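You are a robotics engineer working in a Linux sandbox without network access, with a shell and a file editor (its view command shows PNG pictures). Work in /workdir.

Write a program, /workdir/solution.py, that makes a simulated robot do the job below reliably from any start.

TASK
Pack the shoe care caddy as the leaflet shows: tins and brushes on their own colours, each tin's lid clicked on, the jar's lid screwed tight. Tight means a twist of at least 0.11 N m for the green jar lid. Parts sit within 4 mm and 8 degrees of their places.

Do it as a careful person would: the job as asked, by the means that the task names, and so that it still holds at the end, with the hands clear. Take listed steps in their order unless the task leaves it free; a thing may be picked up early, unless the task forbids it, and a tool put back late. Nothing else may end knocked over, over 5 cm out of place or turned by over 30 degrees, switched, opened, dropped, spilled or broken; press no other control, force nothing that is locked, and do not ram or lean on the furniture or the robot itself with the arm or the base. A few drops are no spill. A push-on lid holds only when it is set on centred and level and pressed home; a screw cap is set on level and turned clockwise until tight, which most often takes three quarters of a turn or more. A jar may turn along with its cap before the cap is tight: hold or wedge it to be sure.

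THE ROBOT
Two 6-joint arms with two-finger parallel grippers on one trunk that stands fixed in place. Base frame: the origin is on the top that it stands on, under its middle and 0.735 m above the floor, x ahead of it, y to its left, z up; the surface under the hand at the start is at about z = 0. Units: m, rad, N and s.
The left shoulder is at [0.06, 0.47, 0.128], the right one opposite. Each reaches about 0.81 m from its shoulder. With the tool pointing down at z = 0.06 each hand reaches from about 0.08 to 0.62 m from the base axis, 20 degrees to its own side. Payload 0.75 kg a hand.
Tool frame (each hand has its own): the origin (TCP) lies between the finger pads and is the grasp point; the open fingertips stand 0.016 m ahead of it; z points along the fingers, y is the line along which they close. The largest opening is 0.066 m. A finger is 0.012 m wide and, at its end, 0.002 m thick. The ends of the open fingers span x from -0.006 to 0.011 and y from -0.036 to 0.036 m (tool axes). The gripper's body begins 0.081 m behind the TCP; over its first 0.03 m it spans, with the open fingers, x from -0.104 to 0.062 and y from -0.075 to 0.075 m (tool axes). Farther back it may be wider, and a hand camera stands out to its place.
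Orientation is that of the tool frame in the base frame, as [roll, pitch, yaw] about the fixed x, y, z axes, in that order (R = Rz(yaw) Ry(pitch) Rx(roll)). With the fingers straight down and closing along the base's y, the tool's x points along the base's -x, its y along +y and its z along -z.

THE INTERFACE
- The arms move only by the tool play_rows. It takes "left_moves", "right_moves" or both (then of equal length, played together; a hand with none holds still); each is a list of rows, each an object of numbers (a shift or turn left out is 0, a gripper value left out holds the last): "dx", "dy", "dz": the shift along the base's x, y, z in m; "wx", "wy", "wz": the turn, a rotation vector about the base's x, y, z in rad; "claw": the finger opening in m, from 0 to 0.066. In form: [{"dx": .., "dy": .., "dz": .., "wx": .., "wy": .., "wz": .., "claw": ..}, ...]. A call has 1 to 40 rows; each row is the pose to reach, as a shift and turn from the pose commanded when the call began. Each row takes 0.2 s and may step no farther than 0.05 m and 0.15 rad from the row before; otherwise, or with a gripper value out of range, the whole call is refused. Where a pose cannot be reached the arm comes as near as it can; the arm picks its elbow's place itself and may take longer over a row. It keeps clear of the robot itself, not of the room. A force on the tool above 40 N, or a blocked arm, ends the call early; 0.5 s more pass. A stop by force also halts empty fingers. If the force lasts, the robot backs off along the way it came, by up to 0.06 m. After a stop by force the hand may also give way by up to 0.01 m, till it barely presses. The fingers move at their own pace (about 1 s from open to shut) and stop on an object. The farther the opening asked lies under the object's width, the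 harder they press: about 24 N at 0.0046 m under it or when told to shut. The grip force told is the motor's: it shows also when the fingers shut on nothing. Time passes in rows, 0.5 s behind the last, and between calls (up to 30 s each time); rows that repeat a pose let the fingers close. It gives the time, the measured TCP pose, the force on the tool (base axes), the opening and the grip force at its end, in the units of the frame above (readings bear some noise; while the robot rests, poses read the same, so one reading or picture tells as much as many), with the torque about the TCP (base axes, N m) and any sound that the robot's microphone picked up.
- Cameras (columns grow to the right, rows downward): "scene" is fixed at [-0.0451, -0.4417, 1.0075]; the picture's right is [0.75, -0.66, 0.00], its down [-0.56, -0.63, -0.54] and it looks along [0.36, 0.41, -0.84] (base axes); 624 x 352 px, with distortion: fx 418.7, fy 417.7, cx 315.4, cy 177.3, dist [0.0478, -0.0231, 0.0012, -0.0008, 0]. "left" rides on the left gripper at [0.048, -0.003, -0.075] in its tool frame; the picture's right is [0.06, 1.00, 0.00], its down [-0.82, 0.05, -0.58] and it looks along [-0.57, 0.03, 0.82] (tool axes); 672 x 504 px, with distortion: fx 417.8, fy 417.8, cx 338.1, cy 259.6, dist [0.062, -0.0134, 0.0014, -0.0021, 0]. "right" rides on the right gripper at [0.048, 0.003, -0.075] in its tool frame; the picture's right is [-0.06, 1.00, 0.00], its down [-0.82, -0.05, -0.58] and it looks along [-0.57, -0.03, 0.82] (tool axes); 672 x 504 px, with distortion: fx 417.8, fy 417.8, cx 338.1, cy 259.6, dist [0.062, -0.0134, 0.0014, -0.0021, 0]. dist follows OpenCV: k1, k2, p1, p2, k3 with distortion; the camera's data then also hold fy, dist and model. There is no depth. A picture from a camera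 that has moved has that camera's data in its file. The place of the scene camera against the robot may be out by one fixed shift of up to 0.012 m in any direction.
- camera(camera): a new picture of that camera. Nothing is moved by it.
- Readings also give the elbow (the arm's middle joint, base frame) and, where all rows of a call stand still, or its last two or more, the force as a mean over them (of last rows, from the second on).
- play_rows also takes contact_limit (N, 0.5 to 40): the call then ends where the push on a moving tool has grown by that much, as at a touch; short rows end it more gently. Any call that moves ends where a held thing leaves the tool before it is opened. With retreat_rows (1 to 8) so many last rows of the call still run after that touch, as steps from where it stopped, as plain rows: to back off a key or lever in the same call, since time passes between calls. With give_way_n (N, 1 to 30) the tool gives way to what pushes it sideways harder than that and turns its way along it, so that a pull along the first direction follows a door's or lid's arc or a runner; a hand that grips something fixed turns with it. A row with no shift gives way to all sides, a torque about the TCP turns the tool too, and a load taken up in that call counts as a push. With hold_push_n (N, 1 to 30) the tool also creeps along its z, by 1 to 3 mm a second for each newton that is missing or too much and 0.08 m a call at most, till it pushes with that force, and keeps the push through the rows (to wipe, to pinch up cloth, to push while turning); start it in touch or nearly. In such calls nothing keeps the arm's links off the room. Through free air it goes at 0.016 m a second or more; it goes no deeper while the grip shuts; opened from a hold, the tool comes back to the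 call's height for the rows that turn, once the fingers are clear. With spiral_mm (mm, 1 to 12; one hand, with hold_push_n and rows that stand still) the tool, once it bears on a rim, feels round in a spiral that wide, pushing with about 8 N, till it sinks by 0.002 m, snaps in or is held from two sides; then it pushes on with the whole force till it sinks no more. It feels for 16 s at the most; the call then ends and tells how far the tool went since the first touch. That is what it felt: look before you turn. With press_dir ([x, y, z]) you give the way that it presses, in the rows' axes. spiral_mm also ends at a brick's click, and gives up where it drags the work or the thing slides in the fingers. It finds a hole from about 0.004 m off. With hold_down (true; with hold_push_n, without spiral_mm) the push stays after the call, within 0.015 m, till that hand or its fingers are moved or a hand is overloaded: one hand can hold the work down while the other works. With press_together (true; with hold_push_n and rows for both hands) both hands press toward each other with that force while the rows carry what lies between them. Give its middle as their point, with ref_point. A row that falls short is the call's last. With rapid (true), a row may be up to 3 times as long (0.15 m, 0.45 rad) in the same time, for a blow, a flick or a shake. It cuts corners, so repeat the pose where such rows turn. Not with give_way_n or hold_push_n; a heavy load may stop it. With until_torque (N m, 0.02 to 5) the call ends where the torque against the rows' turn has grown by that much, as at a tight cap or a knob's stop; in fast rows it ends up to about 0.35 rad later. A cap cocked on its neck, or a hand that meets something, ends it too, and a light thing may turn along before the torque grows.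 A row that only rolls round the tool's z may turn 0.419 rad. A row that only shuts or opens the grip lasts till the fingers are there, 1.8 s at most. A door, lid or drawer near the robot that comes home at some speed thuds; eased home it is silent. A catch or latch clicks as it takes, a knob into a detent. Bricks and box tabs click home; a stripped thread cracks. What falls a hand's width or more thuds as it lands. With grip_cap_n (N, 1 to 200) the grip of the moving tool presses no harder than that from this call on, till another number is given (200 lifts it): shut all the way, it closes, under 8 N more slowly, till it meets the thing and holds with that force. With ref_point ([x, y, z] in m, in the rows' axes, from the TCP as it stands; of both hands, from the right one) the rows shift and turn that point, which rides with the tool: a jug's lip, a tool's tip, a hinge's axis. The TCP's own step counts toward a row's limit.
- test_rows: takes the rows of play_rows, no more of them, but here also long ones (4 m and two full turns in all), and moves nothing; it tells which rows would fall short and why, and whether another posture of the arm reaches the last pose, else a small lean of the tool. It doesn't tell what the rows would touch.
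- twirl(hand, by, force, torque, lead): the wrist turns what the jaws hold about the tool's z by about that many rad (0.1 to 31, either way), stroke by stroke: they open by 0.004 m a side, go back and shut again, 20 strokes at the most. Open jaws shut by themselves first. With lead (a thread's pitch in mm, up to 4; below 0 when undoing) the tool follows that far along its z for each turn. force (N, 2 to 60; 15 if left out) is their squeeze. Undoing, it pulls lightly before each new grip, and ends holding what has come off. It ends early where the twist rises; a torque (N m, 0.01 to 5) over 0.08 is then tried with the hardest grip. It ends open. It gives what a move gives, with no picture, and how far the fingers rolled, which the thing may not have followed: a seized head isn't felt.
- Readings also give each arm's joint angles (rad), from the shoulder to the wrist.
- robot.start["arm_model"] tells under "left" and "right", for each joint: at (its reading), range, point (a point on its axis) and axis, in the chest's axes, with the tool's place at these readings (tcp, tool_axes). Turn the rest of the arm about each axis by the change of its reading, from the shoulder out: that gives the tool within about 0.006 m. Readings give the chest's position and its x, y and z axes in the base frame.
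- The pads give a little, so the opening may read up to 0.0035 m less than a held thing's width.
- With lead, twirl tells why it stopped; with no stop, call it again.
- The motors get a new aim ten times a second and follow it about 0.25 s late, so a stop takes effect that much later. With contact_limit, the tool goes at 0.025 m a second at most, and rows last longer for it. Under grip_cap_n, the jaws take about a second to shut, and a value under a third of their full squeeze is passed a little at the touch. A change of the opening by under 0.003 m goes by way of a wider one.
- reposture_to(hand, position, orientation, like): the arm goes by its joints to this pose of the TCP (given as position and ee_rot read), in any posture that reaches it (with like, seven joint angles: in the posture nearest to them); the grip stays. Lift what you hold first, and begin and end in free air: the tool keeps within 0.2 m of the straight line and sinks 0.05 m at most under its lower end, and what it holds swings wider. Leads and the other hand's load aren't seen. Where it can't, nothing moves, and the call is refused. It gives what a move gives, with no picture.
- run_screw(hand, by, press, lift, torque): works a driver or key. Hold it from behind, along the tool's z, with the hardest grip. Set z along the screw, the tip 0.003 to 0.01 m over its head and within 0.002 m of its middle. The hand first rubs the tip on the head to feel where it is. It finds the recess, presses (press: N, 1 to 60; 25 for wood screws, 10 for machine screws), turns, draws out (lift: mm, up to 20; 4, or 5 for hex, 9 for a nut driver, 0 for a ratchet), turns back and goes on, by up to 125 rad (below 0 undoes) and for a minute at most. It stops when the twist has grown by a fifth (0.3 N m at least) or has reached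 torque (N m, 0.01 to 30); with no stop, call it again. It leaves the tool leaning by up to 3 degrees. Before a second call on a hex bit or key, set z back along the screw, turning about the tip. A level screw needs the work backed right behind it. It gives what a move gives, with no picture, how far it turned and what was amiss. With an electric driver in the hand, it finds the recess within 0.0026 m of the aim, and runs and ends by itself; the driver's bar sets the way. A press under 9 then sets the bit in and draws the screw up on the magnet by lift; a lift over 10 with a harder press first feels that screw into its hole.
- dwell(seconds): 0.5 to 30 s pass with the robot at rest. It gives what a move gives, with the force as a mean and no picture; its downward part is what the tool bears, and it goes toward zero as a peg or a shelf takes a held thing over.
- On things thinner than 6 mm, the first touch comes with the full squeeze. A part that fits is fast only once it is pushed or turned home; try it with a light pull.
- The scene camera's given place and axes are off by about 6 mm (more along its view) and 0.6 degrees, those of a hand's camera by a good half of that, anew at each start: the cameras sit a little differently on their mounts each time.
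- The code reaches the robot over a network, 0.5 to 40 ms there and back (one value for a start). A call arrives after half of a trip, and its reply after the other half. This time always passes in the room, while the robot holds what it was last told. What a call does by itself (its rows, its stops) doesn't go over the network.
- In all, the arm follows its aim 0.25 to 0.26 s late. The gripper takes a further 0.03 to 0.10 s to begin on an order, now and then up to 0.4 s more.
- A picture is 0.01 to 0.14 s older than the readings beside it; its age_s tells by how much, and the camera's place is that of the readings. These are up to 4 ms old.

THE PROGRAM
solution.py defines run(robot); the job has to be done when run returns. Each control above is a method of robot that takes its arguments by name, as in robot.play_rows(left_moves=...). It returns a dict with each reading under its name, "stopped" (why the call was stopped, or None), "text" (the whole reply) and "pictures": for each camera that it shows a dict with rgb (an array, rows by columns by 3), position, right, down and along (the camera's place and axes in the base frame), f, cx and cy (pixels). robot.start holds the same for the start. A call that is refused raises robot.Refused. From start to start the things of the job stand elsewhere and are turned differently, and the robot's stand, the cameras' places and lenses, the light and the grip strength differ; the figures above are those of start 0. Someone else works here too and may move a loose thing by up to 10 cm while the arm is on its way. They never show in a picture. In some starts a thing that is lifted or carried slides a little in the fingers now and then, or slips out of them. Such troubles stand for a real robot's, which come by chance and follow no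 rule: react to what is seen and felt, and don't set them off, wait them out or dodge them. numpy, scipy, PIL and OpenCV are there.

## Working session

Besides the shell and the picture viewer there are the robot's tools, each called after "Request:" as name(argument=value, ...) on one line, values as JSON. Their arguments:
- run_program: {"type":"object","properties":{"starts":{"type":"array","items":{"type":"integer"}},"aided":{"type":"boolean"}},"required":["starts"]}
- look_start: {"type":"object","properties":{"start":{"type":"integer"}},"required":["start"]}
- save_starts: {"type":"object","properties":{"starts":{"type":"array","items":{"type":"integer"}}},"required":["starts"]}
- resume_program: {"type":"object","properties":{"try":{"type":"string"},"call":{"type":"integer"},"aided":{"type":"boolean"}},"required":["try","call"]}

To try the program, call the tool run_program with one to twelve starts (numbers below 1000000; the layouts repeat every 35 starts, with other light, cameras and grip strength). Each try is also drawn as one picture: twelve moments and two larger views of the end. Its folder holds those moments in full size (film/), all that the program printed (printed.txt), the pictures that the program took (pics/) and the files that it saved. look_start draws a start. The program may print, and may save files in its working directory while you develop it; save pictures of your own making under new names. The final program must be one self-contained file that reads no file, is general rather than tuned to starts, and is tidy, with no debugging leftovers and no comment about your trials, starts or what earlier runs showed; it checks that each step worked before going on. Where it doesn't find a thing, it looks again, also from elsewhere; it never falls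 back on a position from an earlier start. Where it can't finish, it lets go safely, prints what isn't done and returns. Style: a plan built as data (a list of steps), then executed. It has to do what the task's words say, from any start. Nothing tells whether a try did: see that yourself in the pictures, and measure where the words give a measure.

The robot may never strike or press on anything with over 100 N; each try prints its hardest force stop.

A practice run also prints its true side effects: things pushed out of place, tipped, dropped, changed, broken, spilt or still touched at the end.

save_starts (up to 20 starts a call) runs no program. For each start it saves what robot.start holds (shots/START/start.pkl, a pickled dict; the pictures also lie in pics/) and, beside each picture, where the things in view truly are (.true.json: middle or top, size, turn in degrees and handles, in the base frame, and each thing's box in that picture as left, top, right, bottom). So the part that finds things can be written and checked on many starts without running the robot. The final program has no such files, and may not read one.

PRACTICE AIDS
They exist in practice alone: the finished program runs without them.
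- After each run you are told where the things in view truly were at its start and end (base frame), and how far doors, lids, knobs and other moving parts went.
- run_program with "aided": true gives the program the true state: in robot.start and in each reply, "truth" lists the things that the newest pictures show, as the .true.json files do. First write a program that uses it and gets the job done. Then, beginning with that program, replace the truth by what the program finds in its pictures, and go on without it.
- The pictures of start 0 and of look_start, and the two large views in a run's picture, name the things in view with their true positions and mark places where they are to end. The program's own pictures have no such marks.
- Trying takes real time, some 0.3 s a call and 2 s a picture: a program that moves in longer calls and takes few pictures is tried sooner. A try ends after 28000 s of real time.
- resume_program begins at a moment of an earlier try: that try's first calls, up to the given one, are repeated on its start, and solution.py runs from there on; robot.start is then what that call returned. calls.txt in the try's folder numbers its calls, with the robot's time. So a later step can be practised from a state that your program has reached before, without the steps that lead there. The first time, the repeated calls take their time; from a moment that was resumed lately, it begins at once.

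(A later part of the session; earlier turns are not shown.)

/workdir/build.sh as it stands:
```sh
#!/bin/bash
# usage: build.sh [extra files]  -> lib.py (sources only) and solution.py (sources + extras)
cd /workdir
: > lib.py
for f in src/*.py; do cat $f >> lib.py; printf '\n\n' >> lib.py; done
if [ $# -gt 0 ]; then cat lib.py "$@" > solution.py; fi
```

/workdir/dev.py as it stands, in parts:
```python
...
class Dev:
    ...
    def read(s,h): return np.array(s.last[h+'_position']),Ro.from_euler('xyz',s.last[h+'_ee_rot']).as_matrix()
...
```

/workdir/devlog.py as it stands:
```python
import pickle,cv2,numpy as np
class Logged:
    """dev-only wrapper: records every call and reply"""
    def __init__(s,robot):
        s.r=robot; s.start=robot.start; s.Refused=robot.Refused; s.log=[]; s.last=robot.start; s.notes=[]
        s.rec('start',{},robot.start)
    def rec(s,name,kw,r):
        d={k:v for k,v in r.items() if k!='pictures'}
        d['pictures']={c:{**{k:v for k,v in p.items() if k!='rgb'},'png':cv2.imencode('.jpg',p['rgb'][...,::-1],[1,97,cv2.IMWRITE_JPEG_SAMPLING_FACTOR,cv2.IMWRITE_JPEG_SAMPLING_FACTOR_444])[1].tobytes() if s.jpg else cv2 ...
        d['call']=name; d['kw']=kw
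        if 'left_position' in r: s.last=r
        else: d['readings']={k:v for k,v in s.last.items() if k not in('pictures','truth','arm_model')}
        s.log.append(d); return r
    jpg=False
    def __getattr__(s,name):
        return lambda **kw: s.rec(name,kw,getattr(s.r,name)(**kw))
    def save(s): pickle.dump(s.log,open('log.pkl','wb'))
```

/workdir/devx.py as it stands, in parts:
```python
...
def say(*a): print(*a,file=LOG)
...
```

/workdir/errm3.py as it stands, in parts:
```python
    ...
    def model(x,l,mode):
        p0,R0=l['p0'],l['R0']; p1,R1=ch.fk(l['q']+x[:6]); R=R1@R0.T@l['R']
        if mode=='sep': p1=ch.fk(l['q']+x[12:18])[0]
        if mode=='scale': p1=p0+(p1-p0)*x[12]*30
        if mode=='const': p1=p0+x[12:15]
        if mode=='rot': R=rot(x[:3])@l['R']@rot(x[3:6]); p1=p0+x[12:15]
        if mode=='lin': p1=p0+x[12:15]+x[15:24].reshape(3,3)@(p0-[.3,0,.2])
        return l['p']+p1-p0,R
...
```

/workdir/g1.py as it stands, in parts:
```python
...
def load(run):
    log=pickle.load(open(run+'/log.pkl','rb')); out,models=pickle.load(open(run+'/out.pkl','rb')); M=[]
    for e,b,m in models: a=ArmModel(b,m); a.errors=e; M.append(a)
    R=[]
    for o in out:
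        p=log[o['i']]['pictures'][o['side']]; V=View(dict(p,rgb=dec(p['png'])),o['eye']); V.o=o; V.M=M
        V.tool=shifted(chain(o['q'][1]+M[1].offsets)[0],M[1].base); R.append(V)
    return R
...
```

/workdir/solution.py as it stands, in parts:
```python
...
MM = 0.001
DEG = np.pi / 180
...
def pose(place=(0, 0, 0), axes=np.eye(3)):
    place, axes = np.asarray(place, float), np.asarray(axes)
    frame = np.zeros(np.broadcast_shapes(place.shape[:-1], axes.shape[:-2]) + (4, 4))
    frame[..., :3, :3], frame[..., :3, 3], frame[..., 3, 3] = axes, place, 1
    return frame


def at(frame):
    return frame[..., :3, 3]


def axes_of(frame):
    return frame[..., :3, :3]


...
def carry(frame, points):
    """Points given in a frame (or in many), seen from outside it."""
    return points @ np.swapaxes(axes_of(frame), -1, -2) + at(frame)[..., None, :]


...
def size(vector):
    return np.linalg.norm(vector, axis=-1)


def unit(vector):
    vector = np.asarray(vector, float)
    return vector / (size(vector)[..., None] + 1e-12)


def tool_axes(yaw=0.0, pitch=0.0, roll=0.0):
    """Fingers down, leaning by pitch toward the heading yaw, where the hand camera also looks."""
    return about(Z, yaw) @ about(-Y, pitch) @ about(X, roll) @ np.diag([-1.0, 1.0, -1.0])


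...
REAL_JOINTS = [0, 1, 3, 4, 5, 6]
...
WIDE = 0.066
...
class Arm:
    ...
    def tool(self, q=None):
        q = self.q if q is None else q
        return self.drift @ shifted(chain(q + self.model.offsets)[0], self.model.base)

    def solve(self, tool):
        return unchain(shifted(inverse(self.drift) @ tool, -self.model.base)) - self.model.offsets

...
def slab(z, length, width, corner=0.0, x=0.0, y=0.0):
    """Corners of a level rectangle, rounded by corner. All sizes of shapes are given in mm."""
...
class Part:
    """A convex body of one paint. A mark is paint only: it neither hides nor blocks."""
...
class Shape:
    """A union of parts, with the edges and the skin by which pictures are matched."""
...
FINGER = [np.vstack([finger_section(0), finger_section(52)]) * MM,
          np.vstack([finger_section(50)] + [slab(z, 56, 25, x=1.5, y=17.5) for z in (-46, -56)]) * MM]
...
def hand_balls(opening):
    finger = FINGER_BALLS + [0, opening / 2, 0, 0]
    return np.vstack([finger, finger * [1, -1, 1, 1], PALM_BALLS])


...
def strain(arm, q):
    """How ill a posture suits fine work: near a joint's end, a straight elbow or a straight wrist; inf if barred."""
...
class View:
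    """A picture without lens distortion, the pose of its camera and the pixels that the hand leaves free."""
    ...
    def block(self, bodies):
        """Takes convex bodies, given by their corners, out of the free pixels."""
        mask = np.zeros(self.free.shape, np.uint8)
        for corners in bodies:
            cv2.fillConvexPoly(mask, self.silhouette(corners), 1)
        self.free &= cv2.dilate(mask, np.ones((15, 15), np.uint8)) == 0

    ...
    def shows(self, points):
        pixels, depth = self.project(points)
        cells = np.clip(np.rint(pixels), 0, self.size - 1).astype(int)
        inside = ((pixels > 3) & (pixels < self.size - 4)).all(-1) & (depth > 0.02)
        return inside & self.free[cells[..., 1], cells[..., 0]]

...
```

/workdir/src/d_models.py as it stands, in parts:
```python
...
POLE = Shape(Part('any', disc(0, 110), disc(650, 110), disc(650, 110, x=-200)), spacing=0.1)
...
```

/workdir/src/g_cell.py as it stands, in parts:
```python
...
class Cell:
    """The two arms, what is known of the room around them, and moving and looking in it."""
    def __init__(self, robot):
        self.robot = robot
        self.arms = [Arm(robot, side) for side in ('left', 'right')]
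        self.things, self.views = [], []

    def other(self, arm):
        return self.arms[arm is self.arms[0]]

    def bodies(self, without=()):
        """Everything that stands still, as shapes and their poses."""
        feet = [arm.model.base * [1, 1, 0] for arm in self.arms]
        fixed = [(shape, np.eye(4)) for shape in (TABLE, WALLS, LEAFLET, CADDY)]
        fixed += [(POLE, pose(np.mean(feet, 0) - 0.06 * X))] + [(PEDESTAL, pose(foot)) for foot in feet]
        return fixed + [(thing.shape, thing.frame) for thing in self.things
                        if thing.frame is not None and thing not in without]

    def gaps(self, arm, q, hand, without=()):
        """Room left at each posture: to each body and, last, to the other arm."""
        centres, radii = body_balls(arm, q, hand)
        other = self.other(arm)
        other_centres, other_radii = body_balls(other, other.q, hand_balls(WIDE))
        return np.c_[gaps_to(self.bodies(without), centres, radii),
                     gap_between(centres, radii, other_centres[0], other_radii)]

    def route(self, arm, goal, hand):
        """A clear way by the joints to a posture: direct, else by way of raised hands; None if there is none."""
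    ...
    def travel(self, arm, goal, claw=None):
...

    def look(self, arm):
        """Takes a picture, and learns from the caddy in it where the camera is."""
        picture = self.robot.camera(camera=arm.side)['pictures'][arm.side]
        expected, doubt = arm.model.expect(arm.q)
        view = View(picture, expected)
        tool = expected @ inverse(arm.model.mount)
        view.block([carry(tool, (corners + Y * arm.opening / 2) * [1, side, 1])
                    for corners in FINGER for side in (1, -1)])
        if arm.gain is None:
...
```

View /workdir/v/lay.png

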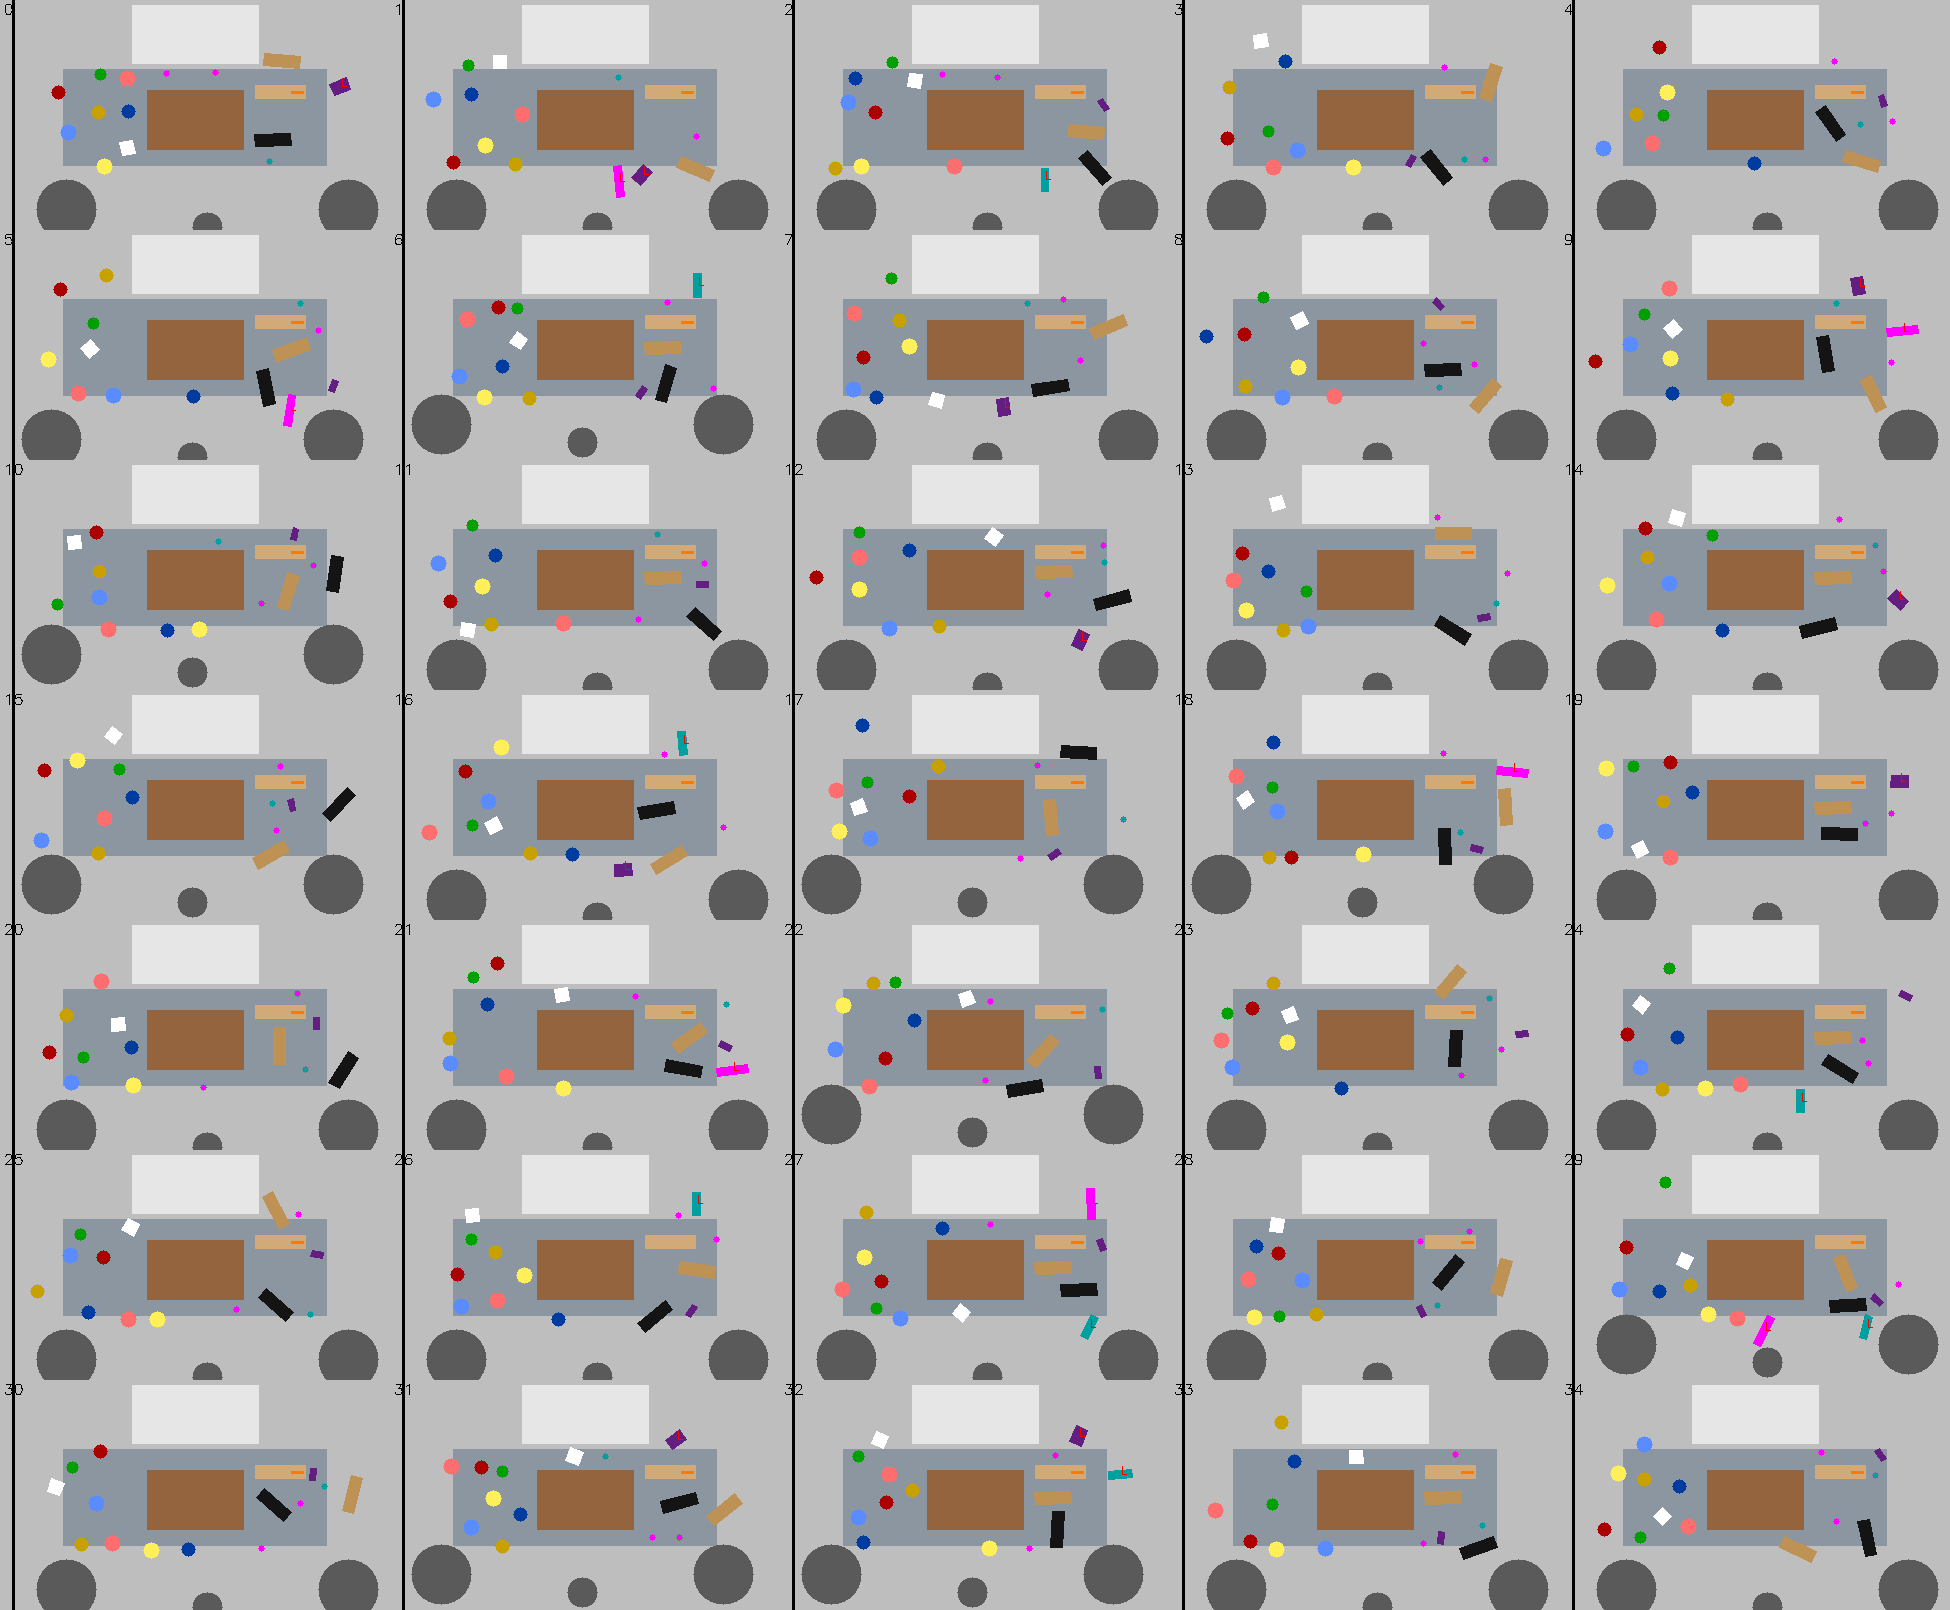

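```bash
cd /workdir && cat > /tmp/ed.py <<'E'
s=open('src/g_cell.py').read()
s=s.replace('''    def look(self, arm):''','''    def vantage(self, arm, target, distance, heading, tilt):
        """A free posture from which the hand camera sees the target about as wished; None if there is none."""
        grid = np.mgrid[-9:9, -2:3, -1:2].reshape(3, -1).T
        headings, tilts = (heading + 20 * grid[:, 0]) * DEG, (tilt + 10 * grid[:, 1]) * DEG
        ray = axes_of(arm.model.mount) @ unit([0, -0.12, 1])
        axes = tool_axes(headings, tilts - np.arctan2(-ray[0], ray[2]))
        offsets = at(arm.model.mount) + np.outer(distance + 0.04 * grid[:, 2], ray)
        q = arm.solve(pose(target - np.einsum('nij,nj->ni', axes, offsets), axes))
        cost = strain(arm, q) + grid ** 2 @ [0.25, 0.3, 0.3]
        order = np.argsort(cost)[:np.isfinite(cost).sum()]
        free = order[self.gaps(arm, q[order], hand_balls(WIDE)).min(1) > 0.025] if len(order) else order
        return q[free[0]] if len(free) else None

    def look(self, arm):''')
s=s.replace("fixed += [(POLE,","fixed += [(FOG, np.eye(4))] * self.foggy\n        fixed += [(POLE,")
s=s.replace("self.things, self.views = [], []","self.things, self.views, self.foggy = [], [], True")
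open('src/g_cell.py','w').write(s)
s=open('src/d_models.py').read()
s=s.replace("POLE = ","FOG = Shape(Part('any', slab(0, 700, 1200, x=40), slab(135, 700, 1200, x=40)), spacing=0.2)\nPOLE = ")
open('src/d_models.py','w').write(s)
E
python3 /tmp/ed.py; cat > exp4.py <<'E'
SURVEY=[((0,0),.38,20,30),((0,0),.33,90,30),((0,-80),.3,-20,25),((0,-50),.3,50,50),((-120,-100),.3,130,25),((0,-200),.36,-70,25),((130,-50),.3,60,25),
 ((-110,-400),.37,0,10),((150,-400),.38,0,25),((-20,-420),.36,-110,30),((-200,-120),.34,40,5),((120,-330),.33,-60,20)]
def run(robot):
    robot=Logged(robot); robot.jpg=True; C=Cell(robot); L,R=C.arms; out=[]
    try:
        for A in (R,L): C.travel(A,A.rest)
        for A in (L,R):
            sg=-1 if A is L else 1
            for tgt,d,yaw,tilt in SURVEY:
                q=C.vantage(A,np.r_[tgt[0],tgt[1]*sg,30]*MM,d,sg*yaw,tilt)
                if q is None: say('none',tgt); continue
                C.travel(A,q); V=C.look(A); say(A.side,tgt,'blur %.1f share %.2f'%V.info[:2],V.info[2]*1e3,at(A.tool())*1e3)
                out.append(dict(i=len(robot.log)-1,side=A.side,q=A.q,eye=V.eye,share=V.info[1],gain=A.gain,oq=C.other(A).q))
            C.travel(A,A.rest)
    finally:
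        robot.save(); pickle.dump(dict(views=out,errors=[A.model.errors for A in C.arms]),open('survey.pkl','wb'))
E
./build.sh devx.py exp4.py; cat > /tmp/cov.py <<'E'
import sys; sys.path.insert(0,'/workdir')
import pickle,numpy as np,cv2,os
os.chdir('/tmp')
import solution as S
from solution import *
class F: start=pickle.load(open('/workdir/shots/0/start.pkl','rb'))
C=Cell(F()); L,R=C.arms
def setq(A,q):
    z=np.zeros(7); z[REAL_JOINTS]=q*A.mirror; A.reply=dict(A.reply,**{A.side+'_joint angles':z})
for A in C.arms: setq(A,A.rest)
g=np.mgrid[.39:-.41:-.005,.6:-.6:-.005]; P=np.stack([g[0],g[1],0*g[0]+.02],-1); cnt=np.zeros(P.shape[:2])
for A in C.arms:
    sg=-1 if A is L else 1
    for tgt,d,yaw,tilt in SURVEY:
        q=C.vantage(A,np.r_[tgt[0],tgt[1]*sg,30]*MM,d,sg*yaw,tilt)
        if q is None: print('none',tgt); continue
        p=C.route(A,q,hand_balls(WIDE)); setq(A,q); T=A.tool(); V=View(F.start['pictures'][A.side],T@A.model.mount)
        V.block([carry(T,(c+Y*.033)*[1,s,1]) for c in FINGER for s in(1,-1)])
        d=V.eye[:3,2]; print(A.side,tgt,at(T)*1e3,'head %.0f tilt %.0f'%(np.arctan2(d[1],d[0])/DEG,np.arccos(-d[2])/DEG),'strain %.2f'%strain(A,q),None if p is None else len(p))
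        cnt+=V.shows(P)&(size(P-at(V.eye))<.55)
    setq(A,A.rest)
im=cv2.applyColorMap(np.uint8(np.minimum(cnt,6)*42),cv2.COLORMAP_JET); im[cnt==0]=0
cv2.imwrite('/workdir/v/a.png',cv2.resize(im,None,fx=3,fy=3,interpolation=0))
E
python3 /tmp/cov.py
```

```text
left (0, 0) [-134.1   39.4  285.2] head -17 tilt 37 strain 0.00 23
left (0, 0) [ -7.3 114.5 241.9] head -87 tilt 37 strain 0.00 12
left (0, -80) [-75.7  45.6 223.9] head 24 tilt 32 strain 0.00 12
left (0, -50) [-88.7 145.6 195.9] head -47 tilt 47 strain 0.00 17
left (-120, -100) [-71.7 167.6 223.9] head -126 tilt 32 strain 0.00 10
left (0, -200) [-29.3  95.5 278.3] head 74 tilt 32 strain 0.00 19
left (130, -50) [ 83.  118.6 223.9] head -56 tilt 32 strain 0.15 15
left (-110, -400) [-146.6  377.6  307.7] head 27 tilt 17 strain 0.11 28
left (150, -400) [ 33.3 391.2 296.4] head 4 tilt 32 strain 0.00 12
left (-20, -420) [ 32.  301.2 267.9] head 113 tilt 37 strain 0.00 13
left (-200, -120) [-216.4  123.8  280.4] head -30 tilt 12 strain 0.18 18
left (120, -330) [ 88.4 260.6 258.6] head 65 tilt 27 strain 0.01 17
right (0, 0) [-133.8  -40.   286. ] head 17 tilt 37 strain 0.00 23
right (0, 0) [  -6.8 -114.4  242.7] head 87 tilt 37 strain 0.00 12
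right (0, -80) [-75.8 -46.1 224.7] head -24 tilt 32 strain 0.00 12
right (0, -50) [ -88.4 -146.   196.6] head 47 tilt 47 strain 0.00 17
right (-120, -100) [ -71.3 -167.2  224.7] head 126 tilt 32 strain 0.00 10
right (0, -200) [-29.8 -95.8 279.1] head -74 tilt 32 strain 0.00 19
right (130, -50) [  83.4 -118.7  224.7] head 56 tilt 32 strain 0.16 15
right (-110, -400) [-144.8 -393.2  269. ] head -7 tilt 17 strain 0.00 29
right (150, -400) [  33.4 -391.8  297.2] head -4 tilt 32 strain 0.00 13
right (-20, -420) [  31.5 -301.   268.7] head -113 tilt 37 strain 0.00 13
right (-200, -120) [-215.8 -124.   281.1] head 30 tilt 12 strain 0.19 18
right (120, -330) [  88.  -261.   259.4] head -64 tilt 27 strain 0.01 17
```

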